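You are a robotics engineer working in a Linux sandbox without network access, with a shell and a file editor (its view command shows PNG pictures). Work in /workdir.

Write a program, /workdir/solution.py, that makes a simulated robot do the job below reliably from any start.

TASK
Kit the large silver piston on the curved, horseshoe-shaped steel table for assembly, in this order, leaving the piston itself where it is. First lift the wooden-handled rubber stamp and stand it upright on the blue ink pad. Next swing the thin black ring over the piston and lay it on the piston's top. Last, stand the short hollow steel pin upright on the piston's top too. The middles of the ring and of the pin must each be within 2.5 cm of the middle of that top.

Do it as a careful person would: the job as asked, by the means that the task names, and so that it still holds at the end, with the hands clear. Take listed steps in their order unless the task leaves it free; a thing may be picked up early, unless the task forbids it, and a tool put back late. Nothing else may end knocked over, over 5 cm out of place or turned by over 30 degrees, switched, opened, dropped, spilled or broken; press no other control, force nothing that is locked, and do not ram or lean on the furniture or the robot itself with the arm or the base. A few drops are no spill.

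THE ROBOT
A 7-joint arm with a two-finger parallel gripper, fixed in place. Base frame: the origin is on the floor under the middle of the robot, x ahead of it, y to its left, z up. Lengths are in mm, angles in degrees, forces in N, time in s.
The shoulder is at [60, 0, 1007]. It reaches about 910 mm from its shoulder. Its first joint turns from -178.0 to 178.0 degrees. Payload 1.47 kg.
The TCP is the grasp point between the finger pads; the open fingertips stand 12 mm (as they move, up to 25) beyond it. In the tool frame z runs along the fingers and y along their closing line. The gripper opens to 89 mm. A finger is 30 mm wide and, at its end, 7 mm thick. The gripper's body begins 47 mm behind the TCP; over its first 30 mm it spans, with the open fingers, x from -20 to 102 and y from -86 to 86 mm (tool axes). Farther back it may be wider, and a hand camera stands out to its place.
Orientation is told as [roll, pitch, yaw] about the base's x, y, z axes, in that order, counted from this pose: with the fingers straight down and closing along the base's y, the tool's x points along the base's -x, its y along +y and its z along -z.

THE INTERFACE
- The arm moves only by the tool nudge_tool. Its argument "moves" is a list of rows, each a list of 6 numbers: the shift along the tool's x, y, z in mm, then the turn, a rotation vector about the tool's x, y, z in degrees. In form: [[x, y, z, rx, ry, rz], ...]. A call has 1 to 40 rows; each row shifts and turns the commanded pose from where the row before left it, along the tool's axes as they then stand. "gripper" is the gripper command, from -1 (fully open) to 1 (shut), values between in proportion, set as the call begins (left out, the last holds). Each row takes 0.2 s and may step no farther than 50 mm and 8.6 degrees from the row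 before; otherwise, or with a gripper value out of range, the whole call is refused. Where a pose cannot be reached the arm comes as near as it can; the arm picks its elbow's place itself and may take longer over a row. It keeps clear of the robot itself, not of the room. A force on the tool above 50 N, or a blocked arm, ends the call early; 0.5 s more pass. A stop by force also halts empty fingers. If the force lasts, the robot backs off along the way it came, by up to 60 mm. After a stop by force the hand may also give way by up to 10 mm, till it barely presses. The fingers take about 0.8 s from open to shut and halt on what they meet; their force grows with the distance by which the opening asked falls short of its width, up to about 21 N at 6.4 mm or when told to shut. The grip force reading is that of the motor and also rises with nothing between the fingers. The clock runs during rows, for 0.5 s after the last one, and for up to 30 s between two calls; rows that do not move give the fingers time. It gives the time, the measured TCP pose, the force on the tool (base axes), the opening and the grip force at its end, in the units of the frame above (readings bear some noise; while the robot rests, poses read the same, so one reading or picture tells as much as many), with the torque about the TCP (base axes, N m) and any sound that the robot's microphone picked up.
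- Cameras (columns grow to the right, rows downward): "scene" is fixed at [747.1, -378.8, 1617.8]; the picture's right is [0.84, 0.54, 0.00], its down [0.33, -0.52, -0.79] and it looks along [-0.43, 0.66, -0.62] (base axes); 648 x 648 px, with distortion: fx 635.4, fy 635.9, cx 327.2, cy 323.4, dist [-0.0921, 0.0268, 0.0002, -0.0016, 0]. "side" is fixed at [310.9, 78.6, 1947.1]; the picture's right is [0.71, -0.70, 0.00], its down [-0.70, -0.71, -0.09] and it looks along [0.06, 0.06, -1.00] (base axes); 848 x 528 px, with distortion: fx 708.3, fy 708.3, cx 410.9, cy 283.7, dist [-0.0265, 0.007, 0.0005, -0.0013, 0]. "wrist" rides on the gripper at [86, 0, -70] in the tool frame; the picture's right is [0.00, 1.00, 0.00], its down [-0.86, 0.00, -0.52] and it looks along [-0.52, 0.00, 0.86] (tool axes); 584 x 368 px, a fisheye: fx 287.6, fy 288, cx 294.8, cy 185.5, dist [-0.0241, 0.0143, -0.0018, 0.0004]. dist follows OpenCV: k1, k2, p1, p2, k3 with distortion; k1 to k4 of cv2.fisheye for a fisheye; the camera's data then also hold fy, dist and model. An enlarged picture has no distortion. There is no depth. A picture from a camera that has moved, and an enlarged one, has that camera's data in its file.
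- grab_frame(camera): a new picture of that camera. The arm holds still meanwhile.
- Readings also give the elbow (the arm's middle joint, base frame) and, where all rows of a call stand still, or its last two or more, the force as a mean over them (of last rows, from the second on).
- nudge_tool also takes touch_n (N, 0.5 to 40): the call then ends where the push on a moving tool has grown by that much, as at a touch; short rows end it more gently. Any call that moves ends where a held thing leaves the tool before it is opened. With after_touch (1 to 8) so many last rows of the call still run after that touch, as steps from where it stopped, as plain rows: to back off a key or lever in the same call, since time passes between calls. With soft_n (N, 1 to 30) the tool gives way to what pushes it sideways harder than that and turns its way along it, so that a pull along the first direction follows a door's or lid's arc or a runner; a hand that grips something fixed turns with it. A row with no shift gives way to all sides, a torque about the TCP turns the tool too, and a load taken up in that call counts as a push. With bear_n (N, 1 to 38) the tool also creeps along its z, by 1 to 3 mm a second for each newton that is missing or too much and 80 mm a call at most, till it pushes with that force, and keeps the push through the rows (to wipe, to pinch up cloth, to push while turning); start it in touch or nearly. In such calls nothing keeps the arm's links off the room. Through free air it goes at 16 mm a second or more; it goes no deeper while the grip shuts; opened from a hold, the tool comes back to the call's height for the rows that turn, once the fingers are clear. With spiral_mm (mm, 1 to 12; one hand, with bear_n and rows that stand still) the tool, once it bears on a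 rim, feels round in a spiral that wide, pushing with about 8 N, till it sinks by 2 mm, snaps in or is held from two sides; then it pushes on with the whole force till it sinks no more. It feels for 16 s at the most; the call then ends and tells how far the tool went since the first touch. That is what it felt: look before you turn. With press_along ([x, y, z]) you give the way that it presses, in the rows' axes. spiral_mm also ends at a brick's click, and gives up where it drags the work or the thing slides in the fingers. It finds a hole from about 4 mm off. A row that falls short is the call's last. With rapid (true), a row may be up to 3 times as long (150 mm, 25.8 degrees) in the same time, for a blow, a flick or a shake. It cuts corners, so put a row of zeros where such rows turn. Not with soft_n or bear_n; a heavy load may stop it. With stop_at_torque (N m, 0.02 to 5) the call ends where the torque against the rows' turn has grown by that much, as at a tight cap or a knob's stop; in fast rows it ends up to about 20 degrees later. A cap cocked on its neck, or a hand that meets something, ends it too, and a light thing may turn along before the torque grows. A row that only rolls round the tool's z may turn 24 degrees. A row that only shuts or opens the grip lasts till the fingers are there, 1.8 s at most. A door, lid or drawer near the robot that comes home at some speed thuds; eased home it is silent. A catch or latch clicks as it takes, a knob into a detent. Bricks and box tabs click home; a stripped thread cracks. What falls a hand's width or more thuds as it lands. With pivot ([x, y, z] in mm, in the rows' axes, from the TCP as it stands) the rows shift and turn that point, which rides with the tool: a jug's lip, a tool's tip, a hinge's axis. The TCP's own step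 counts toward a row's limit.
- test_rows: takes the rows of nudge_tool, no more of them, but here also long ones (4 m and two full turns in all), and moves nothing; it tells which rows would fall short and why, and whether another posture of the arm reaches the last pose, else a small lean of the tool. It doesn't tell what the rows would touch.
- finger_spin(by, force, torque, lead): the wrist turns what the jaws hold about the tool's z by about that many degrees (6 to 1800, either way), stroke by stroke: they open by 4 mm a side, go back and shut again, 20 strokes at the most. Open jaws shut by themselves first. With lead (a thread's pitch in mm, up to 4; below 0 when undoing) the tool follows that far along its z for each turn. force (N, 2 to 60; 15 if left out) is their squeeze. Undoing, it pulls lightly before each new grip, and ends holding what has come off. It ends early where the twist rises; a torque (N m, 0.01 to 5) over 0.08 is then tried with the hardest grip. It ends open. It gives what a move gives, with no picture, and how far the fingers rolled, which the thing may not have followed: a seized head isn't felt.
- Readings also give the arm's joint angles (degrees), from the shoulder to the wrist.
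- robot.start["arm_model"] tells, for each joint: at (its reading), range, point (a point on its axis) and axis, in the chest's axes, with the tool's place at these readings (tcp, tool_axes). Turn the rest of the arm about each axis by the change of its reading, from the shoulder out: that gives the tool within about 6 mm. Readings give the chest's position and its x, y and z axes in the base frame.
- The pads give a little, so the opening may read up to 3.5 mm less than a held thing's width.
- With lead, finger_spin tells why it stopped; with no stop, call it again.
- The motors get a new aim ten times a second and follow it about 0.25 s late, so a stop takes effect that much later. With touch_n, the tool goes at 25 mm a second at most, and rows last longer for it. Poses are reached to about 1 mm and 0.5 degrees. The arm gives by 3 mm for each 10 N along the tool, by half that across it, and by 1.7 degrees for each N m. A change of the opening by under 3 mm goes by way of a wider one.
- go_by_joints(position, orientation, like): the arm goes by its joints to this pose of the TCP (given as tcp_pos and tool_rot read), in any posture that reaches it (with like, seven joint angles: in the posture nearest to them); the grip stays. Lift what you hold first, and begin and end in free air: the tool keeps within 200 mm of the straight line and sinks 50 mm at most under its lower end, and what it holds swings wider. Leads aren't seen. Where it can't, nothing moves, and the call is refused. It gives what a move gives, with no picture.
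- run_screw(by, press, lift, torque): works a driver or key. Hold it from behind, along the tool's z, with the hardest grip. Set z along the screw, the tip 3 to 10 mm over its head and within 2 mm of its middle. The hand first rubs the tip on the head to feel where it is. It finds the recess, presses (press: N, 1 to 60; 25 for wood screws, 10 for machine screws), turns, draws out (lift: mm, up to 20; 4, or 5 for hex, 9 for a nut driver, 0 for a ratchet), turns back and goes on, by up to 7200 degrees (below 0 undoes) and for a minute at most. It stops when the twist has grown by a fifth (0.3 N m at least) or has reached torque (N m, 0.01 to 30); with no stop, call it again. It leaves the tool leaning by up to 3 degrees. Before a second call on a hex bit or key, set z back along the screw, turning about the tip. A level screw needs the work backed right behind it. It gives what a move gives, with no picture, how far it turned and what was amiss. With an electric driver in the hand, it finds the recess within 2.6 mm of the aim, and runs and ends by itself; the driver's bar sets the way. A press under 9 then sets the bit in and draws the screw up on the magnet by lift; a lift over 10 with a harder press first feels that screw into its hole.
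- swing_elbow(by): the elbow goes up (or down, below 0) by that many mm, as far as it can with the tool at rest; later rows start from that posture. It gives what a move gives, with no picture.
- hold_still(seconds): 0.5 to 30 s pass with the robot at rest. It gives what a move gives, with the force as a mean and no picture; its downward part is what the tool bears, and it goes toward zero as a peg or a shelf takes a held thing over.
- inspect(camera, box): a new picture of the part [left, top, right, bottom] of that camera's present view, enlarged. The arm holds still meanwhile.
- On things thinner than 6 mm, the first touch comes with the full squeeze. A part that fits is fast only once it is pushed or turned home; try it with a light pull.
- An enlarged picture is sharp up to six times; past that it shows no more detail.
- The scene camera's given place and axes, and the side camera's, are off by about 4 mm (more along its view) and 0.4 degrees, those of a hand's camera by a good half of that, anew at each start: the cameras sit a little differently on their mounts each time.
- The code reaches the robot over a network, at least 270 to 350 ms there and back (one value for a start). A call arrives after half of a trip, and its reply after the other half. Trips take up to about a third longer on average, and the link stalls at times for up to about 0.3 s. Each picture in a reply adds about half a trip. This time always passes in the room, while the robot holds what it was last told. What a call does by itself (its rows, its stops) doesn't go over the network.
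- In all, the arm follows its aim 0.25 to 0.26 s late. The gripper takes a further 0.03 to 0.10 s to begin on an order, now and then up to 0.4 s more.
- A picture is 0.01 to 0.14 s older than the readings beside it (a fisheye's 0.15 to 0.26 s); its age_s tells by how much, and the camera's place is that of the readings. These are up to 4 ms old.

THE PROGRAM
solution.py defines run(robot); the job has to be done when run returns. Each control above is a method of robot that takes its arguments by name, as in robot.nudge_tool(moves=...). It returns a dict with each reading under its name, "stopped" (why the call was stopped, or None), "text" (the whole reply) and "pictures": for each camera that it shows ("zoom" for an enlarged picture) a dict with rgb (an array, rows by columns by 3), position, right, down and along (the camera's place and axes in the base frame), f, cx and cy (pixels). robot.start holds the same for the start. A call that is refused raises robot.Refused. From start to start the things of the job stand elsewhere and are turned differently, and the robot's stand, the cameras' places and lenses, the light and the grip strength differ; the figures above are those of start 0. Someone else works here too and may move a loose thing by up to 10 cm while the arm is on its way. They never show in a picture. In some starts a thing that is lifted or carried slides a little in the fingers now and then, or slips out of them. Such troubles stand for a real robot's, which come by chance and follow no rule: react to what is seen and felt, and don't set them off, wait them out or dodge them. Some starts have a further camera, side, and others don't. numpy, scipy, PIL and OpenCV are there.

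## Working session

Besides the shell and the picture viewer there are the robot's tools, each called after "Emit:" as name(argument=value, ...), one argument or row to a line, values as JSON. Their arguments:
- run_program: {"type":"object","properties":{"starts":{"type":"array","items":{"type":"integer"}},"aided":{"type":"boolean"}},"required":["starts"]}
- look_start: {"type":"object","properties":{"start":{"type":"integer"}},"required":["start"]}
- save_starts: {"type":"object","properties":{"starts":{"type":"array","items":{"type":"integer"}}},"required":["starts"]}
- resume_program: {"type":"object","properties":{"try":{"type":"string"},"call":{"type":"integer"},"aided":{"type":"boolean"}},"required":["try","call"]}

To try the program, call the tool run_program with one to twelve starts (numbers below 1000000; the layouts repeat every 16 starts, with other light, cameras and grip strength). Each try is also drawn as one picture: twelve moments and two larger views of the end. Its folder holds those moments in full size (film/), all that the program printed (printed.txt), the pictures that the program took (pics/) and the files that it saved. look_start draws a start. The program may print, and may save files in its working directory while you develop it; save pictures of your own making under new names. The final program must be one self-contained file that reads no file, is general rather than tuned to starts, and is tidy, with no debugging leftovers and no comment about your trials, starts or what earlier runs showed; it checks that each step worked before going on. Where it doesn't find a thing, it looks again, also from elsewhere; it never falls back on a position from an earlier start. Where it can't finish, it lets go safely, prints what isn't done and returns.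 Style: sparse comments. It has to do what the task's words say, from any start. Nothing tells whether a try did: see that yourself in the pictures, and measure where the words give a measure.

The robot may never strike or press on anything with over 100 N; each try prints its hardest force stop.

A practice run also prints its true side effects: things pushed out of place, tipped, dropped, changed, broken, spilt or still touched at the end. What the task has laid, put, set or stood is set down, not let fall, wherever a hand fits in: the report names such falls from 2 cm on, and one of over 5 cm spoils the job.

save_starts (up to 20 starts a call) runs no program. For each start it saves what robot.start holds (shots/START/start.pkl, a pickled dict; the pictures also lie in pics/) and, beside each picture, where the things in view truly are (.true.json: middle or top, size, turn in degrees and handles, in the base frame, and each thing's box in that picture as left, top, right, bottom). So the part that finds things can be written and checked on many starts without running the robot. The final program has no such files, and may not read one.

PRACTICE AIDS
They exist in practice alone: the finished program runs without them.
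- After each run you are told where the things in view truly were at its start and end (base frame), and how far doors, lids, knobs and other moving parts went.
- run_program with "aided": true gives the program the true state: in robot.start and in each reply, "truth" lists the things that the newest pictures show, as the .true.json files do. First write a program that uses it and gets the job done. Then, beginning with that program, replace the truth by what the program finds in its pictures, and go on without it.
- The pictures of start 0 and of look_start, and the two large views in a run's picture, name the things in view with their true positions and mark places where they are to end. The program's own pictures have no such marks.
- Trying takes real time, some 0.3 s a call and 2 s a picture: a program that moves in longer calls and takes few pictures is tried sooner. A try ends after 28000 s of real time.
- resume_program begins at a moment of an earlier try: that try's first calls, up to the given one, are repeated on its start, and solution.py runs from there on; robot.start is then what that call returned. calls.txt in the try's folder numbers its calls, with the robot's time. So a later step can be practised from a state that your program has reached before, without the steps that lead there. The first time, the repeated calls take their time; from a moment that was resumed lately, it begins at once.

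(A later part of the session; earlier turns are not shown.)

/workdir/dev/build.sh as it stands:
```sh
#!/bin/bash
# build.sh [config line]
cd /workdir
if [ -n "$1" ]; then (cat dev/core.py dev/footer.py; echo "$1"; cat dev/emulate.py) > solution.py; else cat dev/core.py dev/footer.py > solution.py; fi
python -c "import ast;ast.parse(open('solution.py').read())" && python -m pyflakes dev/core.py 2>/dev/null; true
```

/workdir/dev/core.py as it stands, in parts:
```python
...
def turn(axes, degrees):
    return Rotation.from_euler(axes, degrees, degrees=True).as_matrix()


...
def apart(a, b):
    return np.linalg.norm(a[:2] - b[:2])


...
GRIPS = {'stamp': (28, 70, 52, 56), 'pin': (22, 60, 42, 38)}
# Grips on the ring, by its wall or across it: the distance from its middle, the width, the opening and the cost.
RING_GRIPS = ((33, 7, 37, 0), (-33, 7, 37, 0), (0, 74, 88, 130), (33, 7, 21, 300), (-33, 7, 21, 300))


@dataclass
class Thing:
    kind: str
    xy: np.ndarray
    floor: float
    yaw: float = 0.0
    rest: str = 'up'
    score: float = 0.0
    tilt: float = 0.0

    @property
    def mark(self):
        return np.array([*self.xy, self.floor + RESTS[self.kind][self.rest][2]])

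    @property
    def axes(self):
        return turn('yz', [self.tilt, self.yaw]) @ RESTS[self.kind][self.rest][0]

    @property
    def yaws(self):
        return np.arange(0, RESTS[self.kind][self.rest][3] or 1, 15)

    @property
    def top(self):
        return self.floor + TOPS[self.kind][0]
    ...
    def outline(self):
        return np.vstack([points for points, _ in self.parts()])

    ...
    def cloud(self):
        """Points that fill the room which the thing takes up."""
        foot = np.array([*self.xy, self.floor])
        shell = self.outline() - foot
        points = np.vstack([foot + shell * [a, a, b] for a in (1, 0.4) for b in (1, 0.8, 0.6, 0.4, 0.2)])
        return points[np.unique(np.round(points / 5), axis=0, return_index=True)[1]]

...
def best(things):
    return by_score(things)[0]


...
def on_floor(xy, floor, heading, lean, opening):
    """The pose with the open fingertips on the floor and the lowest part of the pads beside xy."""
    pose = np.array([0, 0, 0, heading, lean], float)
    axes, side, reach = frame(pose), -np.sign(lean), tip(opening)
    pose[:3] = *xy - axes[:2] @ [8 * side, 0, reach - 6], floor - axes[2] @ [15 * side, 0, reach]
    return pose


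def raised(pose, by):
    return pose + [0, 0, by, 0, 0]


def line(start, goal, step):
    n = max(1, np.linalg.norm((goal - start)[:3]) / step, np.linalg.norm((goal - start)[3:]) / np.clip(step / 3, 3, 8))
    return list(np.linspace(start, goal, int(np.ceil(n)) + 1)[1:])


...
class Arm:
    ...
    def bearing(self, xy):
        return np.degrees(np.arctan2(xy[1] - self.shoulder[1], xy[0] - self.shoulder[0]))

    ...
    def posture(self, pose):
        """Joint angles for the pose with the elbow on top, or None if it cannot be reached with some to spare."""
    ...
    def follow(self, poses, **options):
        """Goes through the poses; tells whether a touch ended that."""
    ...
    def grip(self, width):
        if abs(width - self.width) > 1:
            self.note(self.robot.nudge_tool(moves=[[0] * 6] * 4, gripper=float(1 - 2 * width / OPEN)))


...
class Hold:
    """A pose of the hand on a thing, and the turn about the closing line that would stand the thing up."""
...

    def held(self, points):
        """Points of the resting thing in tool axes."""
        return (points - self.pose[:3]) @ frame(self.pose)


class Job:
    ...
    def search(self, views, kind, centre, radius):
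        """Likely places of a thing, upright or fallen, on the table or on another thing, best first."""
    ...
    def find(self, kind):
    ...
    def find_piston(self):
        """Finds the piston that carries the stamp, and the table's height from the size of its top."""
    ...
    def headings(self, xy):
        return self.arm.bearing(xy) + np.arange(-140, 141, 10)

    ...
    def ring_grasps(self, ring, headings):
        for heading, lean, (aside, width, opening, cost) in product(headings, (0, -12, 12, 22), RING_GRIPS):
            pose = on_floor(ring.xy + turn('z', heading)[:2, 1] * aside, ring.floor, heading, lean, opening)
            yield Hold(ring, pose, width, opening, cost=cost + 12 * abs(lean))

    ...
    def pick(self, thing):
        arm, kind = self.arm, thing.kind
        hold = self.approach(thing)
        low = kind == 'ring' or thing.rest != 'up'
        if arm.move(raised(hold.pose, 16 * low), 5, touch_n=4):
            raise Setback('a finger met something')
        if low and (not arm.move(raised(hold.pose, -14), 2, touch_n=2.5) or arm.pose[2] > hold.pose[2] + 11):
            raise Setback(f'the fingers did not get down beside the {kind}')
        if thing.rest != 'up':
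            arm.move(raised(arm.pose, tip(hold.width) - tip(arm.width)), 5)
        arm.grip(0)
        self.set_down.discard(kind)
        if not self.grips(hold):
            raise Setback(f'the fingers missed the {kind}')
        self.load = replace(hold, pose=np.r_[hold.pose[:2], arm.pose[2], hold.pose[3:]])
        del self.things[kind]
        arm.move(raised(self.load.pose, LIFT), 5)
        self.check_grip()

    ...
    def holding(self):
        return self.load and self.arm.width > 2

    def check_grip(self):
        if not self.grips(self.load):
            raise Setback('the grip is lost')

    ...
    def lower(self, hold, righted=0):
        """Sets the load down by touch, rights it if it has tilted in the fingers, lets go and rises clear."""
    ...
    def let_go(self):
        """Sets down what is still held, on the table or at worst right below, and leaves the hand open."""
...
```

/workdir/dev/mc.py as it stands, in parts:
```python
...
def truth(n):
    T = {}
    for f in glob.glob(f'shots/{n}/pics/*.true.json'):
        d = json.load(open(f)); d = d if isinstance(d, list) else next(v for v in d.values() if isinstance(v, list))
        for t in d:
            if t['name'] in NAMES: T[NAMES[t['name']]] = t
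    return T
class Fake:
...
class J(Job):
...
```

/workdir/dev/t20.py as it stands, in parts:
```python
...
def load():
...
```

View /workdir/view/a.png

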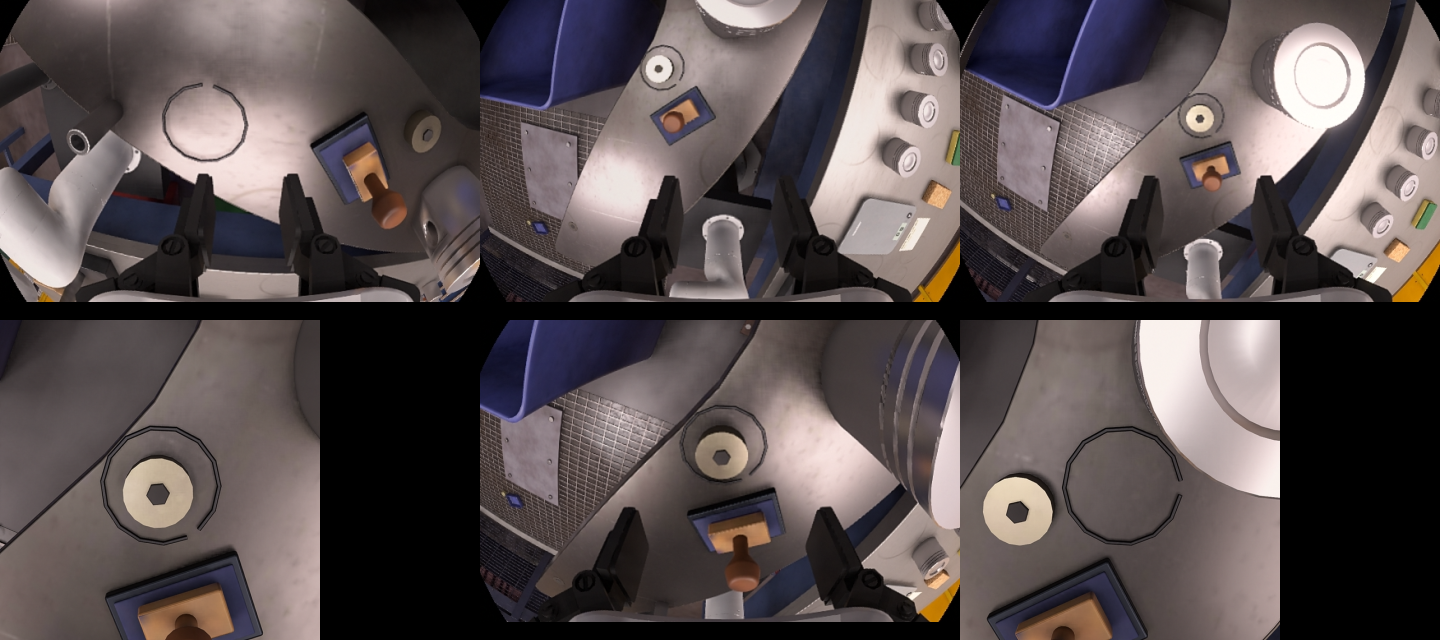

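```bash
cd /workdir; cat dev/mkres.sh; cat dev/resume.py; cat dev/mc.py | head -90
```

```text
#!/bin/bash
# mkres.sh LAYOUT "config"
cd /workdir
M=$(python -c "
import pickle; s = pickle.load(open('shots/$1/start.pkl','rb')); print(pickle.dumps({k: s[k] for k in ('arm_model', 'chest axes', 'chest position')}).hex())")
(cat dev/core.py dev/footer.py; echo "_MODEL='$M'; $2"; cat dev/resume.py) > solution.py

import pickle as _pk
def _custom(robot):
    st = _pk.loads(bytes.fromhex(_MODEL))
    last = robot.hold_still(seconds=0.5)
    robot.start = {**st, **{k: v for k, v in last.items() if k != 'pictures'}, 'pictures': {c: robot.grab_frame(camera=c)['pictures'][c] for c in ('scene', 'wrist')}}
    job = Job(robot); job.table = _TABLE
    job.things = {k: Thing(k, np.array(v[:2], float), _TABLE + v[2], v[3], score=v[4]) for k, v in _THINGS.items()}
    job.places = [np.array(p, float) for p in _PLACES]; job.done = set(_DONE); job.set_down = set(_DONE); job.setbacks = 1
    try:
        for kind, name in _STEPS: job.transfer(kind, name); job.done.add(kind)
    except Stuck as e: print('STUCK', e)
    job.withdraw()
import sys, pickle, json, glob, time, numpy as np
sys.path.insert(0, 'dev')
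import core
from core import *
Job.as_seen = lambda self, hold, n: hold
NAMES = {'rubber stamp': 'stamp', 'ink pad': 'pad', 'piston ring': 'ring', 'large piston': 'piston', 'piston pin': 'pin'}
def truth(n):
    T = {}
    for f in glob.glob(f'shots/{n}/pics/*.true.json'):
        d = json.load(open(f)); d = d if isinstance(d, list) else next(v for v in d.values() if isinstance(v, list))
        for t in d:
            if t['name'] in NAMES: T[NAMES[t['name']]] = t
    return T
class Fake:
    class Refused(Exception): pass
    def __init__(s, st): s.start = st; s.a = Arm(s); s.minj2 = 0; s.w = 89
    def reply(s, stopped=None):
        _, _, p, R = s.a.chain(s.a.joints); s.minj2 = min(s.minj2, s.a.joints[1])
        r = dict(tcp_pos=p, tool_rot=Rotation.from_matrix(R @ DOWN).as_euler('xyz', degrees=True), grip_width=s.w, stopped=stopped); r['joint angles'] = s.a.joints
        return r
    def go_by_joints(s, position, orientation, like): s.a.joints = np.array(like); return s.reply()
core.refine = lambda view, thing: replace(thing, score=1)
def follow(self, poses, **o):
    f = self.robot; touch = o.get('touch_n') == 2.5
    if touch: poses = [raised(poses[-1], 13)]
    lo, hi = self.model['range'].T
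    for p in poses:
        for _ in range(4): j, e = f.a.towards(f.a.joints, p); f.a.joints = np.clip(j, np.r_[lo[:3], 22, lo[4:]], hi)
        f.minj2 = min(f.minj2, f.a.joints[1])
    self.note(f.reply())
    if np.linalg.norm(self.pose[:3] - poses[-1][:3]) > 12: raise Setback('short')
    return touch
Arm.follow = follow
def grip(self, w): self.robot.w = self.width = w if w else self.robot.hold.width
Arm.grip = grip
class J(Job):
    def look(s, skip=None): return None
    def grips(s, hold): return True
    def approach(s, thing):
        h = s.robot.hold = Job.approach(s, thing); s.log.append(f'G{h.pose[4]:.0f}/{h.swing}/{h.width}'); return h
    def find(s, kind): s.overlook(s.things[kind].xy); return s.things[kind]
    def let_go(s):
        s.log.append('!' + __import__('traceback').extract_tb(sys.exc_info()[2])[-3].name + ':' + str(sys.exc_info()[1])[:16]); Job.let_go(s)
LINE = np.array([(700, 100), (615,100),(480,125),(380,160),(280,220),(180,290),(100,350)], float)
if __name__ == '__main__':
  rng = np.random.default_rng(int(sys.argv[1])); picks = []; bad = 0
  for it in range(int(sys.argv[2])):
    n = rng.integers(16); st = pickle.load(open(f'shots/{n}/start.pkl', 'rb')); T = truth(n)
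    if len(T) < 5: continue
    f = Fake(st); job = J(f); job.table = 945.; job.log = []
    th = {k: Thing(k, np.array(t['centre'][:2], float), 945., t['yaw'], score=1) for k, t in T.items()}
    R = turn('z', 0 if th['piston'].xy[0] > 300 else -90)[:2, :2]
    th['bolt'] = Thing('bolt', th['piston'].xy + R @ [-127, 95], 945.)
    job.places = [th[k].xy for k in ('ring', 'pin', 'pad')]
    kind = rng.choice(sys.argv[3].split(','))
    th['stamp'] = Thing('stamp', th['pad'].xy, 958., th['pad'].yaw, score=1)
    if kind == 'pin': th['ring'] = Thing('ring', th['piston'].xy, 1068., score=1)
    a, b = th['piston'].xy, th[{'stamp': 'pad'}.get(kind, kind)].xy if kind != 'pin' else th['pin'].xy
    while True:
        xy = a + (b - a) * rng.uniform(0, 1.1) + rng.normal(0, 35, 2)
        t = Thing(kind, xy, 945., rng.uniform(-180, 180), rng.choice(list(RESTS[kind])), score=1)
        if kind == 'ring' and rng.random() < 0.5: t.xy = a + turn('z', rng.normal(0, 40))[:2, :2] @ ((b - a) / apart(a, b)) * rng.uniform(101, 130)
        if rng.random() < float(sys.argv[4]):
            t.floor = 1068.; t.xy = a + turn('z', rng.uniform(0, 360))[:2, 0] * rng.uniform(19, 40); break
        others = np.vstack([o.cloud() for k, o in th.items() if k != kind])
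        from scipy.spatial import cKDTree
        if apart(t.xy, a) > 75 and cKDTree(others[:, :2]).query(t.outline()[:, :2])[0].min() > 3 and apart(t.xy, th['pad'].xy) > 45: break
    th[kind] = t; job.things = th; t0 = time.process_time()
    try: job.transfer(kind, dict(STEPS)[kind]); ok = True
    except Stuck as e: ok = False
    picks.append(sum(l[0] == 'G' for l in job.log))
    if not ok or f.minj2 < -43.5 or any(l[0] == '!' for l in job.log) or picks[-1] > 3:
        bad += not ok
        print(n, ok, kind, t.rest, (R.T @ t.xy).round(), round(t.yaw + (0 if R[0,0] > .5 else 90)), 'd', round(apart(t.xy, a)), 'j2', round(f.minj2), ' '.join(l for i, l in enumerate(job.log[:6]) if i == 0 or l != job.log[i - 1]), f'{time.process_time() - t0:.0f}s', flush=True)
  print('n', len(picks), 'bad', bad, np.bincount(picks))
```

```bash
cd /workdir; dev/mkres.sh 11 "_TABLE=945.; _THINGS=dict(piston=(615,105,0,0,1), pad=(421,152,0,-46,1), stamp=(425,154,13,-47,1), pin=(188,176,0,0,1), bolt=(488,200,0,0,1), ring=(494,203,0,0,1)); _PLACES=[(274,170),(188,176),(421,152)]; _DONE=['stamp']; _STEPS=STEPS[1:2]"
```

```text
(no output)
```

Emit:
resume_program(
  try="041_start331",
  call=53,
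  aided=true,
)

```text
start 331: the program ran to its end; ended at 192 s after 43 calls; force stops 0; side effects: none; picture: runs/042_start331/film.png
truly, at the start (base frame, mm): rubber stamp middle [615.0, 105.0, 1103.0], turned 0.0 degrees; ink pad middle [421.0, 152.0, 951.0], turned -46.0 degrees; piston ring middle [274.0, 170.0, 947.0], turned 89.0 degrees; large piston middle [615.0, 105.0, 1007.0], turned 25.0 degrees; piston pin middle [188.0, 176.0, 975.0], turned 152.0 degrees
truly, at the end (base frame, mm): rubber stamp middle [425.0, 154.0, 993.0], turned -47.0 degrees; ink pad middle [421.0, 152.0, 951.0], turned -46.0 degrees; piston ring middle [616.0, 103.0, 1071.0], turned -126.0 degrees; large piston middle [615.0, 105.0, 1007.0], turned 25.0 degrees; piston pin middle [188.0, 176.0, 975.0], turned 152.0 degrees
cpu 5 put_on: 5: the held thing left the tool; ; put_on_table:the grip is lost')
```

```bash
cd /workdir; python dev/log.py 042_start331 0 50 ring | cut -c1-175
```

```text
#1 hold_still seconds=0 [491,196,1226] [0,12,-155] F0 w50.0/0 j[26,-4,-2,82,0,90,0]
TRUE rubber stamp [425,154,993] yaw -47 tilt 0 rel [-66,-42,-233]
TRUE ink pad [421,152,951] yaw -46 tilt 0 rel [-70,-44,-275]
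TRUE piston ring [490,201,947] yaw -121 tilt 180 rel [-1,4,-279]
TRUE large piston [615,105,1007] yaw 25 tilt 0 rel [123,-91,-219]
TRUE piston pin [188,176,975] yaw 152 tilt 0 rel [-303,-20,-251]
> find(ring)
refine <ring up 493,198 z945 yaw0 s0.88>
confirm <ring up 494,203 z945 yaw0 s1.00>) = <ring up 493,198 z945 yaw0 s0.88>
> pick(<ring up 493,198 z945 yaw0 s0.88>)
#6 fly [493,197,1227] [0,0,-155] F-0 w50.0/0 j[26,10,-2,61,0,109,0]
fly_over H[493,198,957,24,0]w74sw0
#7 n4 g-1 [493,198,1227] [0,0,-155] F1 w87.8/0 j[26,10,-2,60,0,109,0]
#8 n8 [489,199,1056] [0,-0,-155] F-0 w87.8/0 j[26,-1,-1,103,0,78,0]
refine <ring up 493,199 z945 yaw0 s0.73>
#10 n1 [493,199,1056] [0,-0,-155] F-0 w87.8/0 j[26,0,-1,102,0,78,0]
#11 n17 T4 [497,198,973] [-0,0,-155] F-0 w87.8/0 j[25,2,-1,114,0,64,0]
#12 n16 T2 [495,199,957] [0,0,-155] F1 w88.4/0 j[25,2,-1,116,0,62,0] | row 11: the force on the tool changed by as much as was ask
#13 n4 g1 [496,199,962] [0,0,-155] F7 w75.9/26 j[25,2,-1,116,0,62,0]
TRUE piston ring [492,198,947] yaw -121 tilt 180 rel [-4,-1,-15]
#14 n4 [493,196,974] [0,-0,-155] F-0 w75.9/26 j[25,1,-1,114,0,64,0]
TRUE piston ring [489,195,958] yaw -121 tilt 180 rel [-4,-1,-16]
> put_on(piston)
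#15 n12 [512,182,1073] [0,0,-163] F2 w11.2/1 j[23,1,-1,98,0,80,5] | row 5: the held thing left the tool; the commanded pose is
TRUE piston ring [494,200,947] yaw -153 tilt 180 rel [-18,18,-126]
!! put_on(piston) Setback('stopped in row 5: the held thing left the tool; the commanded pose is now the measured one')
> put_on_table()
#16 n15 [288,166,981] [0,0,-133] F-0 w0.0/21 j[31,-39,4,148,3,71,-13]
!! put_on_table() Setback('the grip is lost')
#17 n4 g-0 [288,166,981] [0,0,-133] F-0 w49.8/0 j[31,-39,4,148,3,71,-13]
> find(ring)
#18 n11 [328,194,1228] [0,0,-133] F0 w49.8/0 j[30,-20,4,93,2,107,-12]
#19 fly [396,113,1230] [-0,11,-161] F0 w49.8/0 j[18,-26,0,101,0,93,0]
#21 fly [319,241,1229] [-0,12,-136] F-0 w49.8/0 j[41,-26,1,101,1,93,-1]
search [<ring up 491,195 z945 yaw0 s0.72>,<ring up 351,-32 z945 yaw0 s0.12>,<ring up 425,139 z958 yaw0 s0.10> ..8]
#23 fly [492,198,1230] [-0,12,-155] F0 w49.8/0 j[25,-4,0,80,0,91,0]
refine <ring up 497,197 z945 yaw0 s0.88>
confirm <ring up 493,197 z945 yaw0 s1.05>) = <ring up 497,197 z945 yaw0 s0.88>
> pick(<ring up 497,197 z945 yaw0 s0.88>)
#26 fly [496,197,1231] [-0,0,-155] F-0 w49.8/0 j[25,12,0,57,0,111,0]
fly_over H[497,197,957,24,0]w74sw0
#27 n4 g-1 [497,197,1231] [0,0,-155] F0 w88.5/0 j[25,12,0,57,0,111,0]
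#28 n8 [495,196,1055] [0,0,-155] F0 w88.5/0 j[24,0,0,103,0,78,0]
refine <ring up 496,198 z945 yaw0 s0.75>
#30 n1 [498,199,1056] [0,0,-156] F0 w88.5/0 j[24,0,0,102,0,78,0]
#31 n17 T4 [497,198,973] [-0,-0,-155] F-0 w88.5/0 j[24,2,0,114,0,64,0]
#32 n16 T2 [497,197,957] [0,0,-155] F1 w88.5/0 j[24,2,0,116,0,62,0] | row 10: the force on the tool changed by as much as was ask
#33 n4 g1 [497,198,962] [0,0,-155] F7 w74.7/27 j[24,2,1,115,0,62,0]
TRUE piston ring [496,198,947] yaw -153 tilt 180 rel [-1,-0,-15]
#34 n4 [496,197,973] [0,-0,-155] F0 w74.7/27 j[24,2,1,114,0,65,0]
TRUE piston ring [494,197,958] yaw -153 tilt 180 rel [-2,-0,-15]
> put_on(piston)
#35 n13 [616,104,1107] [-0,-0,-129] F-0 w74.7/27 j[13,20,-3,67,1,93,-40]
TRUE piston ring [614,103,1092] yaw -127 tilt 180 rel [-2,-1,-15]
carry H[616,103,1085,50,0]w74sw0
#37 n1 [619,102,1108] [0,0,-129] F-0 w74.7/27 j[13,21,-3,67,1,92,-41]
TRUE piston ring [617,101,1093] yaw -126 tilt 180 rel [-2,-1,-15]
#38 n18 T2 [617,105,1087] [0,0,-129] F0 w74.7/27 j[13,19,-3,72,1,88,-41] | row 13: the force on the tool changed by as much as was ask
TRUE piston ring [616,104,1072] yaw -126 tilt 180 rel [-1,-1,-15]
#39 n4 g-1 [617,104,1087] [0,0,-129] F-0 w88.8/0 j[13,19,-3,72,1,88,-41]
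TRUE piston ring [616,103,1071] yaw -126 tilt 177 rel [-1,-1,-16]
#40 n3 [617,104,1109] [0,0,-129] F-0 w88.8/0 j[13,21,-3,66,1,93,-41]
> find(ring)
#41 n8 [616,105,1231] [-0,12,-169] F0 w88.8/0 j[15,19,-7,51,3,98,-1]
refine <ring up 618,100 z1068 yaw26 s0.91>
black_all_round(view,<ring up 618,100 z1068 yaw26 s0.91>) = True
confirm <ring up 618,104 z1068 yaw26 s1.00>) = <ring up 618,100 z1068 yaw26 s0.91>
```

```bash
cd /workdir; nproc; cat > dev/t29.py <<'E'
import sys; sys.path.insert(0, 'dev')
from mc import *
def make(n):
    st = pickle.load(open(f'shots/{n}/start.pkl', 'rb')); T = truth(n)
    f = Fake(st); job = J(f); job.table = 945.; job.log = []
    th = {k: Thing(k, np.array(t['centre'][:2], float), 945., t['yaw'], score=1) for k, t in T.items()}
    R = turn('z', 0 if th['piston'].xy[0] > 300 else -90)[:2, :2]
    th['bolt'] = Thing('bolt', th['piston'].xy + R @ [-127, 95], 945.)
    job.places = [th[k].xy for k in ('ring', 'pin', 'pad')]
    th['stamp'] = Thing('stamp', th['pad'].xy, 958., th['pad'].yaw, score=1)
    job.things = th
    return job
if __name__ == '__main__':
    job = make(11); job.things['stamp'].xy = np.array([425., 154]); ring = job.things['ring'] = Thing('ring', np.array([518., 146]), 945., score=1)
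    out = []
    for heading, lean, (aside, width, opening, cost) in product(job.arm.bearing(ring.xy) + np.arange(-180, 180, 10), range(-48, 49, 6), RING_GRIPS):
        pose = on_floor(ring.xy + turn('z', heading)[:2, 1] * aside, ring.floor, heading, lean, opening)
        out.append(Hold(ring, pose, width, opening, cost=aside))
    rooms = list(job.rooms(out))
    res = sorted(zip(rooms, range(len(out))), reverse=True)
    k = 0
    for r, i in res:
        h = out[i]
        if r < 0.5: break
        ok = [job.arm.posture(raised(h.pose, by)) is not None for by in (0, 22)]
        if all(ok) or k < 12: print(round(r, 1), round(h.pose[3] - job.arm.bearing(ring.xy)), h.pose[4], h.cost, h.opening, ok)
        k += 1
E
python dev/t29.py | head -70
```

```text
2
13.6 120 -24.0 -33 21 [True, True]
13.1 120 -24.0 -33 37 [True, True]
12.2 120 -30.0 -33 21 [True, True]
12.0 120 -30.0 -33 37 [True, True]
11.2 -70 48.0 33 21 [True, True]
10.8 -60 48.0 33 21 [True, True]
10.8 -60 48.0 33 37 [True, True]
10.4 -70 48.0 33 37 [True, True]
8.5 -50 48.0 33 21 [True, True]
8.5 -50 42.0 33 21 [True, True]
7.9 110 -30.0 -33 21 [True, True]
7.7 110 -30.0 -33 37 [True, True]
7.2 110 -24.0 -33 21 [True, True]
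6.5 110 -24.0 -33 37 [True, True]
5.8 -50 42.0 33 37 [True, True]
5.6 130 -24.0 -33 21 [True, True]
5.6 130 -24.0 -33 37 [True, True]
5.4 -60 42.0 33 21 [True, True]
4.7 130 -18.0 -33 21 [True, True]
4.6 -60 42.0 33 37 [True, True]
4.3 130 -18.0 -33 37 [True, True]
3.5 -80 48.0 33 21 [True, True]
3.4 -120 48.0 -33 21 [True, True]
2.8 130 -30.0 -33 21 [True, True]
2.7 -130 42.0 -33 37 [True, True]
2.5 110 -24.0 0 88 [True, True]
2.5 -80 48.0 33 37 [True, True]
2.4 120 -36.0 -33 21 [True, True]
2.4 110 -36.0 -33 21 [True, True]
2.4 100 -36.0 -33 21 [True, True]
2.3 -130 42.0 -33 21 [True, True]
2.2 130 -30.0 -33 37 [True, True]
2.1 -120 42.0 -33 21 [True, True]
1.8 -130 36.0 -33 21 [True, True]
1.8 50 -36.0 33 21 [True, True]
1.7 120 -36.0 -33 37 [True, True]
1.7 110 -36.0 -33 37 [True, True]
1.7 100 -36.0 -33 37 [True, True]
1.7 40 -6.0 33 21 [True, True]
1.7 40 -6.0 33 37 [True, True]
1.5 -130 30.0 -33 21 [True, True]
1.5 50 -30.0 33 21 [True, True]
1.5 50 -24.0 33 21 [True, True]
1.5 -130 24.0 -33 21 [True, True]
1.4 -130 48.0 -33 37 [True, True]
1.4 120 -18.0 -33 21 [True, True]
1.3 50 -18.0 33 21 [True, True]
1.1 -130 18.0 -33 21 [True, True]
1.1 -50 48.0 33 37 [True, True]
1.1 50 -36.0 33 37 [True, True]
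1.1 -130 36.0 -33 37 [True, True]
0.8 -90 6.0 -33 21 [True, True]
0.7 40 -12.0 33 37 [True, True]
0.7 40 -12.0 33 21 [True, True]
0.6 100 -24.0 -33 37 [True, True]
0.6 100 -30.0 -33 37 [True, True]
0.6 120 -18.0 -33 37 [True, True]
0.5 100 -30.0 -33 21 [True, True]
```

```bash
cd /workdir; cat > dev/t30.py <<'E'
import sys; sys.path.insert(0, 'dev')
from t29 import *
from scipy.spatial import cKDTree
rng = np.random.default_rng(int(sys.argv[1]))
SETS = {'now': (0, -12, 12, 22), '-24': (-24,), '33': (33,), '-33': (-33,), '45': (45,), '-45': (-45,)}
rows = []
for it in range(int(sys.argv[2])):
    n = rng.integers(16); job = make(n); th = job.things
    a, b = th['piston'].xy, th['ring'].xy
    del th['ring']
    others = cKDTree(np.vstack([o.cloud() for o in th.values()])[:, :2])
    while True:
        xy = a + (b - a) * rng.uniform(0.2, 1.0) + rng.normal(0, 25, 2)
        if apart(xy, a) < 100 and apart(xy, a) > 62: xy = a + (xy - a) / apart(xy, a) * rng.uniform(100, 125)
        t = Thing('ring', xy, 945., score=1)
        if apart(xy, a) > 99 and others.query(t.outline()[:, :2])[0].min() > 2 and apart(t.xy, th['pad'].xy) > 45: break
    th['ring'] = t
    res = {}
    for name, leans in SETS.items():
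        holds = [Hold(t, on_floor(xy + turn('z', h)[:2, 1] * aside, 945., h, lean, op), w, op, cost=c)
                 for h, lean, (aside, w, op, c) in product(job.headings(xy), leans, RING_GRIPS)]
        rooms = list(job.rooms(holds))
        order = np.argsort(rooms)[::-1]
        res[name] = next((round(rooms[i]) for i in order if rooms[i] > 3 and all(job.arm.posture(raised(holds[i].pose, by)) is not None for by in (0, 22))), 0)
        if name == 'now' and res[name] >= 8: break
    rows.append(res)
    if res['now'] < 8: print(n, xy.round(), round(apart(xy, a)), res, flush=True)
print(len(rows), 'none now', sum(r['now'] == 0 for r in rows), 'none at all', sum(max(r.values()) == 0 for r in rows))
E
(OMP_NUM_THREADS=1 timeout 500 python dev/t30.py 1 200 > /tmp/a1.txt &  OMP_NUM_THREADS=1 timeout 500 python dev/t30.py 2 200 > /tmp/a2.txt; wait); cat /tmp/a1.txt /tmp/a2.txt
```

```text
200 none now 0 none at all 0
11 [519. 145.] 104 {'now': 0, '-24': 12, '33': 0, '-33': 9, '45': 11, '-45': 0}
15 [535. 169.] 102 {'now': 6, '-24': 16, '33': 0, '-33': 9, '45': 11, '-45': 0}
200 none now 1 none at all 0
```

```bash
cd /workdir; python - <<'E'
s = open('dev/core.py').read()
old = "in product(headings, (0, -12, 12, 22), RING_GRIPS):"
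assert old in s
s = s.replace(old, "in product(headings, RING_LEANS, RING_GRIPS):")
old = "(33, 7, 21, 300), (-33, 7, 21, 300))\n"
assert old in s
s = s.replace(old, old + "RING_LEANS = (0, -12, 12, 22, -24, 34, -34, 45)\n")
open('dev/core.py', 'w').write(s)
E
cat >> dev/emulate.py <<'E'

if globals().get('_CYCLE'):
    def work(self):
        self.find_piston()
        for kind in ('ring', 'pin', 'pad'): self.places.append(self.find(kind).xy)
        self.things['bolt'] = best(self.search(self.views, 'bolt', self.things['piston'].xy, 400))
        grasps, arm = self.grasps, self.arm
        for lean, width in _CYCLE:
            ring = self.find('ring')
            self.grasps = lambda thing: [h for h in grasps(thing) if h.pose[4] == lean and h.width == width and h.opening > 30]
            try:
                try: self.pick(ring)
                finally: self.grasps = grasps
                w = arm.width; pose = arm.pose.copy()
                arm.follow(line(pose, raised(pose, 30), 30) + line(raised(pose, 30), pose + [0, 0, 30, 15, 0], 18) + line(pose + [0, 0, 30, 15, 0], pose, 18))
                self.check_grip()
                self.lower(self.load)
                print(f'{lean}/{width}:ok{w:.1f}', end=' ')
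            except Setback as e:
                print(f'{lean}/{width}:{str(e)[:46]}', end=' ')
                self.load = None if arm.width < 20 and width > 20 else self.load
                self.things.setdefault('ring', ring)
                self.let_go()
    Job.work = work
E
dev/build.sh "_SEED=4; _KINDS=[]; _CYCLE=[(0,74),(-24,7),(34,7),(0,74),(-34,7),(45,7),(0,74),(12,74),(22,74),(-24,74)]"
```

```text
(no output)
```

Emit:
run_program(
  starts=[38,45,46,331],
  aided=true,
)

```text
start 38: the program ran to its end; ended at 335 s after 172 calls; force stops 0; side effects: none; picture: runs/043_start38/film.png
truly, at the start (base frame, mm): rubber stamp middle [615.0, 105.0, 1103.0], turned 0.0 degrees; ink pad middle [155.0, 302.0, 951.0], turned 51.0 degrees; piston ring middle [383.0, 142.0, 947.0], turned -10.0 degrees; large piston middle [615.0, 105.0, 1007.0], turned 25.0 degrees; piston pin middle [240.0, 339.0, 975.0], turned -109.0 degrees; small piston middle [450.0, -310.0, 932.0], turned -10.0 degrees; small piston middle [565.0, -315.0, 932.0], turned -3.0 degrees
truly, at the end (base frame, mm): rubber stamp middle [615.0, 105.0, 1103.0], turned 0.0 degrees; ink pad middle [155.0, 302.0, 951.0], turned 51.0 degrees; piston ring middle [435.0, 136.0, 947.0], turned 0.0 degrees; large piston middle [615.0, 105.0, 1007.0], turned 25.0 degrees; piston pin middle [240.0, 339.0, 975.0], turned -109.0 degrees
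0/74:ok75.8 -24/7:ok3.9 34/7:ok3.7 0/74:ok74.9 -34/7:ok3.9 45/7:ok4.2 0/74:ok74.8 12/74:ok74.6 22/74:ok74.9 -24/74:the fingers missed the ring cpu 26 pick:the fingers missed the ring')

start 45: the program ran to its end; ended at 346 s after 170 calls; force stops 0; side effects: none; picture: runs/043_start45/film.png
truly, at the start (base frame, mm): rubber stamp middle [665.0, 105.0, 1103.0], turned 0.0 degrees; ink pad middle [167.0, 271.0, 951.0], turned 110.0 degrees; piston ring middle [289.0, 235.0, 947.0], turned 16.0 degrees; large piston middle [665.0, 105.0, 1007.0], turned 25.0 degrees; piston pin middle [406.0, 129.0, 975.0], turned -110.0 degrees
truly, at the end (base frame, mm): rubber stamp middle [665.0, 105.0, 1103.0], turned 0.0 degrees; ink pad middle [167.0, 271.0, 951.0], turned 110.0 degrees; piston ring middle [279.0, 245.0, 947.0], turned 0.0 degrees; large piston middle [665.0, 105.0, 1007.0], turned 25.0 degrees; piston pin middle [406.0, 129.0, 975.0], turned -110.0 degrees
0/74:ok75.2 -24/7:the fingers missed the ring 34/7:ok3.8 0/74:ok75.2 -34/7:ok3.7 45/7:ok3.9 0/74:ok75.2 12/74:stopped in row 4: the held thing left the tool 22/74:ok75.6 -24/74:stopped in row 4: the held thing left the tool cpu 26 pick:the fingers missed the ring'); pick: 4: the held thing left the tool; ; pick: 4: the held thing left the tool;

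start 46: the program ran to its end; ended at 349 s after 172 calls; force stops 0; side effects: piston ring was let fall 4 cm into its place; picture: runs/043_start46/film.png
truly, at the start (base frame, mm): rubber stamp middle [105.0, -615.0, 1103.0], turned -90.0 degrees; ink pad middle [248.0, -229.0, 951.0], turned -22.0 degrees; piston ring middle [124.0, -361.0, 947.0], turned -38.0 degrees; large piston middle [105.0, -615.0, 1007.0], turned -65.0 degrees; piston pin middle [263.0, -122.0, 975.0], turned 80.0 degrees
truly, at the end (base frame, mm): rubber stamp middle [105.0, -615.0, 1103.0], turned -90.0 degrees; ink pad middle [248.0, -229.0, 951.0], turned -22.0 degrees; piston ring middle [192.0, -390.0, 947.0], turned -64.0 degrees; large piston middle [105.0, -615.0, 1007.0], turned -65.0 degrees; piston pin middle [263.0, -122.0, 975.0], turned 80.0 degrees
0/74:ok75.7 -24/7:ok3.9 34/7:ok3.9 0/74:stopped in row 7: the held thing left the tool -34/7:ok4.0 45/7:ok4.2 0/74:ok74.8 12/74:stopped in row 4: the held thing left the tool 22/74:stopped in row 5: the held thing left the tool -24/74:the fingers missed the ring cpu 26 pick: 4: the held thing left the tool; ; pick:the fingers missed the ring')

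start 331: the program ran to its end; ended at 288 s after 146 calls; force stops 1, the hardest at 50 N; side effects: none; picture: runs/043_start331/film.png
truly, at the start (base frame, mm): rubber stamp middle [615.0, 105.0, 1103.0], turned 0.0 degrees; ink pad middle [421.0, 152.0, 951.0], turned -46.0 degrees; piston ring middle [274.0, 170.0, 947.0], turned 89.0 degrees; large piston middle [615.0, 105.0, 1007.0], turned 25.0 degrees; piston pin middle [188.0, 176.0, 975.0], turned 152.0 degrees
truly, at the end (base frame, mm): rubber stamp middle [615.0, 105.0, 1103.0], turned 0.0 degrees; ink pad middle [421.0, 152.0, 951.0], turned -46.0 degrees; piston ring middle [229.0, 195.0, 947.0], turned 88.0 degrees; large piston middle [615.0, 105.0, 1007.0], turned 25.0 degrees; piston pin middle [186.0, 174.0, 975.0], turned 150.0 degrees
0/74:there is no room for the hand -24/7:ok4.2 34/7:ok4.1 0/74:there is no room for the hand -34/7:ok4.4 45/7:ok4.0 0/74:there is no room for the hand 12/74:the fingers missed the ring 22/74:stopped in row 4: the held thing left the tool -24/74:stopped in row 4: the held thing left the tool cpu 27 pick:there is no room for the hand'); pick:there is no room for the hand'); pick:there is no room for the hand'); pick:the fingers missed the ring'); pick: 4: the held thing left the tool; ; pick: 4: the held thing left the tool;
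```

```bash
cd /workdir; md5sum dev/core.py dev/final_v3.py solution.py; diff dev/final_v3.py dev/core.py; grep -n "stopped" runs/043_start331/out.txt | grep -v "as much as" | grep '#' | cut -c1-260
```

```text
715cd6bec749e5222ccdf1b618abc596  dev/core.py
be75b280b1c2cbd66ee1609dca489638  dev/final_v3.py
658a9c8ff7f4d26663939c32eb327faf  solution.py
83a84
> RING_LEANS = (0, -12, 12, 22, -24, 34, -34, 45)
743c744
<         for heading, lean, (aside, width, opening, cost) in product(headings, (0, -12, 12, 22), RING_GRIPS):
---
>         for heading, lean, (aside, width, opening, cost) in product(headings, RING_LEANS, RING_GRIPS):
222: #101 nudge_tool moves=4 gripper=1.0 t206.4 [267.0, 162.8, 972.4] [-0.1, 11.0, -3.9] F0.9 w4.1/25.5 j[31, -34, 2, 146, 7, 78, -146] | stopped in row 4: the force on the tool passed its limit at 50 N (the 
265: #122 nudge_tool moves=4 t244.1 [271.5, 205.1, 973.7] [-0.2, 22.4, -38.3] F4.0 w3.9/18.8 j[25, -29, 3, 144, 22, 76, -122] | stopped in row 4: the held thing left the tool; the commanded pose is 
309: #143 nudge_tool moves=4 t280.1 [251.1, 166.3, 973.8] [-0.1, -24.1, -139.0] F8.1 w4.5/13.2 j[39, -22, 2, 136, 1, 90, -1] | stopped in row 4: the held thing left the tool; the commanded pose is 
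```

```bash
cd /workdir; python dev/log.py 043_start331 84 146 ring | cut -c1-170 | grep -v '^refine\|^confirm\|^> find' | head -90
```

```text
#84 n14 T2 [299,181,973] [0,45,125] F0 w4.0/25 j[63,-19,3,141,-37,86,132] | row 10: the force on the tool changed by as much as was ask
TRUE piston ring [271,160,948] yaw 80 tilt 1 rel [-28,-21,-25]
#85 n4 g0 [299,181,973] [0,45,125] F0 w36.7/0 j[63,-19,3,141,-37,86,132]
#86 n3 [299,181,995] [-0,45,125] F0 w36.7/0 j[63,-21,4,139,-37,88,130]
#87 n10 [327,202,1225] [0,44,125] F0 w36.7/0 j[60,-14,6,98,-41,116,108]
#88 fly [331,196,1226] [0,12,-143] F0 w36.7/0 j[36,-30,0,105,0,93,0]
> pick(<ring up 275,158 z941 yaw0 s0.87>)
!! pick(<ring up 275,158 z941 yaw0 s0.87>) Setback('there is no room for the hand')
#91 n4 g-0 [331,196,1226] [0,12,-143] F-0 w66.7/0 j[36,-30,0,105,0,93,0]
> pick(<ring up 275,158 z941 yaw0 s0.87>)
#94 fly [268,158,1226] [0,11,-3] F-0 w66.7/0 j[30,-24,0,95,7,119,-143]
fly_over H[268,159,957,176,12]w74sw0
#95 n4 g-1 [268,158,1226] [-0,11,-3] F0 w88.0/0 j[31,-24,0,95,7,119,-143]
#96 n8 [268,159,1054] [-0,12,-3] F-0 w88.0/0 j[31,-34,0,132,7,92,-146]
#98 n1 [263,165,1054] [0,12,-3] F0 w88.0/0 j[32,-34,0,132,8,92,-145]
#99 n17 T4 [263,162,973] [-0,12,-3] F-0 w88.0/0 j[30,-34,2,145,8,79,-147]
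#100 n15 T2 [262,162,960] [0,11,-3] F0 w88.0/0 j[31,-34,2,147,8,77,-147] | row 8: the force on the tool changed by as much as was aske
#101 n4 g1 [267,162,972] [-0,11,-3] F0 w4.1/25 j[31,-34,2,146,7,78,-146] | row 4: the force on the tool passed its limit at 50 N (the
TRUE piston ring [275,197,948] yaw 76 tilt 1 rel [8,34,-24]
!! pick(<ring up 275,158 z941 yaw0 s0.87>) Setback('the fingers missed the ring')
#102 n4 g-0 [267,162,972] [-0,11,-3] F-0 w50.3/0 j[31,-34,2,146,7,78,-146]
#103 n11 [323,207,1226] [-0,10,-3] F-0 w50.3/0 j[32,-12,1,85,7,116,-141]
#104 fly [324,206,1227] [-0,12,-142] F-0 w50.3/0 j[38,-30,0,104,0,93,0]
#107 fly [354,158,1227] [-0,12,-151] F0 w50.3/0 j[29,-30,0,105,0,93,0]
#109 fly [286,247,1226] [0,12,-132] F-0 w50.3/0 j[46,-30,1,104,1,93,-1]
search [<ring up 275,193 z941 yaw0 s0.88>,<ring up 411,157 z954 yaw0 s0.19>,<ring up 333,-30 z941 yaw0 s0.14> ..6]
#111 fly [309,223,1227] [0,12,-138] F0 w50.3/0 j[44,-30,-1,104,-1,93,0]
> pick(<ring up 278,195 z941 yaw0 s0.88>)
#114 fly [275,198,1226] [-0,21,-38] F0 w50.3/0 j[26,-22,-1,96,21,115,-110]
fly_over H[274,198,959,141,22]w74sw0
#115 n4 g-1 [274,198,1227] [-0,21,-38] F0 w88.7/0 j[26,-22,-1,96,21,115,-110]
#116 n8 [275,196,1055] [0,21,-38] F0 w88.7/0 j[26,-31,0,132,20,89,-118]
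#118 n1 [271,204,1056] [0,22,-38] F0 w88.7/0 j[26,-31,1,132,20,89,-117]
#119 n17 T4 [272,206,972] [-0,22,-38] F0 w88.7/0 j[25,-29,3,144,22,76,-122]
#120 n15 T2 [271,204,962] [0,21,-38] F1 w88.7/0 j[25,-29,3,145,22,74,-122] | row 8: the force on the tool changed by as much as was aske
#121 n4 g1 [273,204,967] [-0,21,-38] F10 w75.1/27 j[25,-29,3,144,22,75,-122]
TRUE piston ring [278,201,947] yaw 74 tilt 0 rel [4,-3,-20]
#122 n4 [271,205,973] [-0,22,-38] F4 w3.9/18 j[25,-29,3,144,22,76,-122] | row 4: the held thing left the tool; the commanded pose is
TRUE piston ring [254,174,947] yaw 76 tilt 0 rel [-17,-31,-26]
!! pick(<ring up 278,195 z941 yaw0 s0.88>) Setback('stopped in row 4: the held thing left the tool; the commanded pose is now the measured one')
#123 n4 g-0 [271,204,973] [-0,22,-38] F-0 w49.9/0 j[25,-29,3,144,22,76,-122]
#124 n11 [298,233,1227] [-0,22,-38] F0 w49.9/0 j[27,-16,0,91,22,113,-107]
#125 fly [309,223,1227] [0,12,-138] F0 w49.9/0 j[40,-30,1,104,0,93,-1]
#128 fly [341,183,1226] [-0,12,-147] F-0 w50.5/0 j[34,-30,-1,105,0,93,0]
#130 fly [272,258,1226] [0,12,-129] F0 w49.9/0 j[49,-30,1,105,0,93,0]
search [<ring up 252,169 z941 yaw0 s0.83>,<ring up 411,158 z954 yaw0 s0.21>,<ring up 330,-26 z941 yaw0 s0.12> ..6]
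#132 fly [312,220,1226] [-0,12,-138] F-0 w50.5/0 j[41,-30,0,105,0,93,0]
> pick(<ring up 257,171 z941 yaw0 s0.87>)
#135 fly [253,168,1226] [0,-23,-138] F-0 w50.5/0 j[41,-13,0,85,0,132,0]
fly_over H[253,168,959,41,-24]w74sw0
#136 n4 g-1 [253,168,1226] [0,-23,-138] F0 w88.1/0 j[41,-13,0,85,0,132,0]
#137 n8 [253,168,1054] [0,-24,-139] F-0 w88.1/0 j[40,-22,1,123,0,104,0]
#139 n1 [251,168,1054] [0,-24,-138] F-0 w88.1/0 j[40,-23,1,123,0,104,0]
#140 n16 T4 [251,167,974] [0,-24,-139] F-0 w88.1/0 j[39,-22,2,135,1,90,0]
#141 n15 T2 [250,169,962] [0,-24,-138] F0 w88.3/0 j[39,-21,2,137,1,88,0] | row 8: the force on the tool changed by as much as was aske
#142 n4 g1 [252,169,967] [-0,-23,-138] F12 w74.4/26 j[39,-21,2,136,1,88,-1]
TRUE piston ring [255,172,947] yaw 76 tilt 1 rel [2,2,-20]
#143 n4 [251,166,973] [-0,-24,-139] F8 w4.5/13 j[39,-22,2,136,1,90,-1] | row 4: the held thing left the tool; the commanded pose is
TRUE piston ring [231,196,947] yaw 85 tilt 0 rel [-20,29,-26]
!! pick(<ring up 257,171 z941 yaw0 s0.87>) Setback('stopped in row 4: the held thing left the tool; the commanded pose is now the measured one')
#144 n4 g-0 [250,166,973] [-0,-24,-138] F0 w49.8/0 j[39,-22,2,136,1,90,-1]
TRUE piston ring [229,195,947] yaw 88 tilt 0 rel [-21,28,-26]
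TRUE piston pin [186,174,975] yaw 150 tilt 0 rel [-64,7,1]
#145 n4 g-0 [250,166,973] [-0,-24,-138] F0 w79.5/0 j[39,-22,2,136,1,90,-1]
#146 n12 [310,222,1225] [0,-24,-138] F0 w79.5/0 j[38,3,4,68,0,133,0]
```

```bash
cd /workdir; python dev/log.py 043_start45 30 50 ring | cut -c1-170 | grep -v '^confirm\|^> find'; grep -n "TRUE piston ring" runs/043_start45/out.txt | head -12 | cut -c1-120
```

```text
refine <ring up 284,237 z945 yaw0 s0.85>
> pick(<ring up 284,237 z945 yaw0 s0.85>)
#31 fly [305,211,1232] [-0,-23,-143] F-0 w88.2/0 j[37,1,2,69,2,134,4]
fly_over H[304,211,974,36,-24]w7sw0
#32 n4 g0 [305,211,1232] [-0,-23,-143] F-0 w36.2/0 j[37,1,2,69,2,134,4]
#33 n8 [302,209,1058] [-0,-24,-143] F-0 w36.2/0 j[36,-10,3,111,2,103,3]
refine <ring up 288,238 z945 yaw0 s0.66>
#35 n1 [308,212,1059] [-0,-24,-143] F-0 w36.2/0 j[36,-9,3,110,2,103,3]
#36 n14 T4 [309,213,989] [0,-23,-143] F0 w36.2/0 j[36,-8,4,120,1,91,3]
#37 n15 T2 [309,212,973] [0,-23,-143] F1 w36.2/0 j[36,-7,4,122,2,89,2] | row 10: the force on the tool changed by as much as was ask
#38 n4 g1 [310,213,976] [0,-23,-143] F6 w0.3/21 j[36,-7,4,122,2,89,2]
TRUE piston ring [290,243,948] yaw 6 tilt 1 rel [-20,29,-28]
!! pick(<ring up 284,237 z945 yaw0 s0.85>) Setback('the fingers missed the ring')
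#39 n4 g-0 [310,213,976] [0,-23,-143] F0 w49.5/0 j[36,-7,4,122,2,89,2]
#40 n11 [315,217,1226] [-0,-23,-143] F0 w49.5/0 j[35,3,5,68,2,133,4]
#41 fly [291,242,1230] [0,11,-134] F0 w49.5/0 j[44,-29,1,103,1,94,0]
refine <ring up 288,244 z945 yaw0 s0.88>
> pick(<ring up 288,244 z945 yaw0 s0.88>)
#44 fly [287,278,1230] [0,34,177] F0 w49.5/0 j[69,-30,3,110,-31,89,71]
fly_over H[286,277,974,-3,34]w7sw0
#45 n4 g0 [287,277,1230] [0,34,177] F-0 w36.8/0 j[69,-30,3,110,-31,89,71]
#46 n8 [285,276,1058] [-0,33,176] F0 w36.8/0 j[68,-36,1,141,-34,67,84]
refine <ring up 290,245 z945 yaw0 s0.73>
#48 n1 [289,278,1059] [-0,33,176] F-0 w36.8/0 j[67,-35,1,141,-34,66,83]
#49 n14 T4 [287,279,989] [0,34,177] F-0 w36.8/0 j[66,-32,1,149,-38,57,90]
#50 n15 T2 [289,279,973] [0,34,177] F1 w36.8/0 j[66,-31,1,151,-40,54,92] | row 11: the force on the tool changed by as much as was ask
5:          TRUE piston ring [289.0, 235.0, 947.0] yaw 16.0 tilt 0 rel [-386.8, 134.3, -277.7]
57:          TRUE piston ring [287.0, 236.0, 947.0] yaw 17.0 tilt 0 rel [-2.7, -2.8, -15.4]
59:          TRUE piston ring [286.0, 235.0, 957.0] yaw 17.0 tilt 0 rel [-3.2, -2.1, -15.9]
64:          TRUE piston ring [286.0, 236.0, 947.0] yaw 17.0 tilt 0 rel [-2.4, -2.2, -15.6]
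87:          TRUE piston ring [290.0, 243.0, 948.0] yaw 6.0 tilt 1 rel [-20.2, 29.5, -28.6]
113:          TRUE piston ring [285.0, 244.0, 947.0] yaw -2.0 tilt 0 rel [-4.3, -35.5, -27.2]
115:          TRUE piston ring [285.0, 243.0, 962.0] yaw -2.0 tilt 1 rel [-4.5, -35.3, -27.0]
120:          TRUE piston ring [284.0, 244.0, 947.0] yaw -3.0 tilt 0 rel [-5.2, -35.3, -27.1]
143:          TRUE piston ring [282.0, 246.0, 947.0] yaw -3.0 tilt 0 rel [-2.5, -1.8, -15.6]
145:          TRUE piston ring [281.0, 244.0, 956.0] yaw -2.0 tilt 0 rel [-2.4, -2.0, -15.8]
149:          TRUE piston ring [283.0, 246.0, 957.0] yaw -3.0 tilt 0 rel [-1.8, -1.9, -16.1]
151:          TRUE piston ring [283.0, 244.0, 947.0] yaw -3.0 tilt 0 rel [-1.7, -2.3, -15.7]
```

```bash
cd /workdir; python - <<'E'
s = open('dev/core.py').read()
def rep(old, new):
    global s
    assert s.count(old) == 1, old
    s = s.replace(old, new)
a = s.index("# Grips on the ring, by its wall"); b = s.index("\n\n@dataclass\nclass Thing")
s = s[:a] + '''# Grips on the ring, by its wall or across it: the distance from its middle, the width, the opening, lean and cost.
RING_GRIPS = [(aside, 7, opening, lean, cost + 12 * abs(lean)) for aside in (33, -33)
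              for opening, cost in ((37, 0), (21, 300)) for lean in (0, -12, 12, 22, -24, 34, -34, 45)]
RING_GRIPS.append((0, 74, 88, 0, 280))
''' + s[b:]
rep('''        for heading, lean, (aside, width, opening, cost) in product(headings, RING_LEANS, RING_GRIPS):
''', '''        for heading, (aside, width, opening, lean, cost) in product(headings, RING_GRIPS):
''')
rep("yield Hold(ring, pose, width, opening, cost=cost + 12 * abs(lean))", "yield Hold(ring, pose, width, opening, cost=cost)")
rep('''    def held(self, points):
''', '''    @property
    def shut(self):
        """The opening to ask for. Fingers lengthen as they shut, so a wide grip that missed would press on the table."""
        return self.width - 9 if self.width > 65 else 0

    def held(self, points):
''')
rep("        arm.grip(0)\n", "        arm.grip(hold.shut)\n")
rep("return self.load and self.arm.width > 2", "return self.load and self.arm.width > self.load.shut + 2")
open('dev/core.py', 'w').write(s)
E
awk 'length > 120' dev/core.py; grep -n "shut\|grip(" dev/core.py
```

```text
        """The opening to ask for. Fingers lengthen as they shut, so a wide grip that missed would press on the table."""
471:    def grip(self, width):
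506:    def shut(self):
507:        """The opening to ask for. Fingers lengthen as they shut, so a wide grip that missed would press on the table."""
740:                self.check_grip()
796:        arm.grip(hold.opening)
820:        arm.grip(hold.shut)
827:        self.check_grip()
833:        return self.load and self.arm.width > self.load.shut + 2
835:    def check_grip(self):
895:        self.check_grip()
908:        arm.grip(hold.opening)
960:        arm.grip(max(loose(arm.width), 50))
```

```bash
cd /workdir; python - <<'E'
s = open('dev/core.py').read()
s = s.replace('"""The opening to ask for. Fingers lengthen as they shut, so a wide grip that missed would press on the table."""',
              '"""The opening to ask for: fingers lengthen as they shut, so a wide grip that missed would press down."""')
open('dev/core.py', 'w').write(s)
E
awk 'length > 120' dev/core.py; dev/mkres.sh 11 "_TABLE=945.; _THINGS=dict(piston=(615,105,0,0,1), pad=(421,152,0,-46,1), stamp=(425,154,13,-47,1), pin=(188,176,0,0,1), bolt=(488,200,0,0,1), ring=(518,146,0,0,1)); _PLACES=[(274,170),(188,176),(421,152)]; _DONE=['stamp']; _STEPS=STEPS[1:]"
```

```text
(no output)
```

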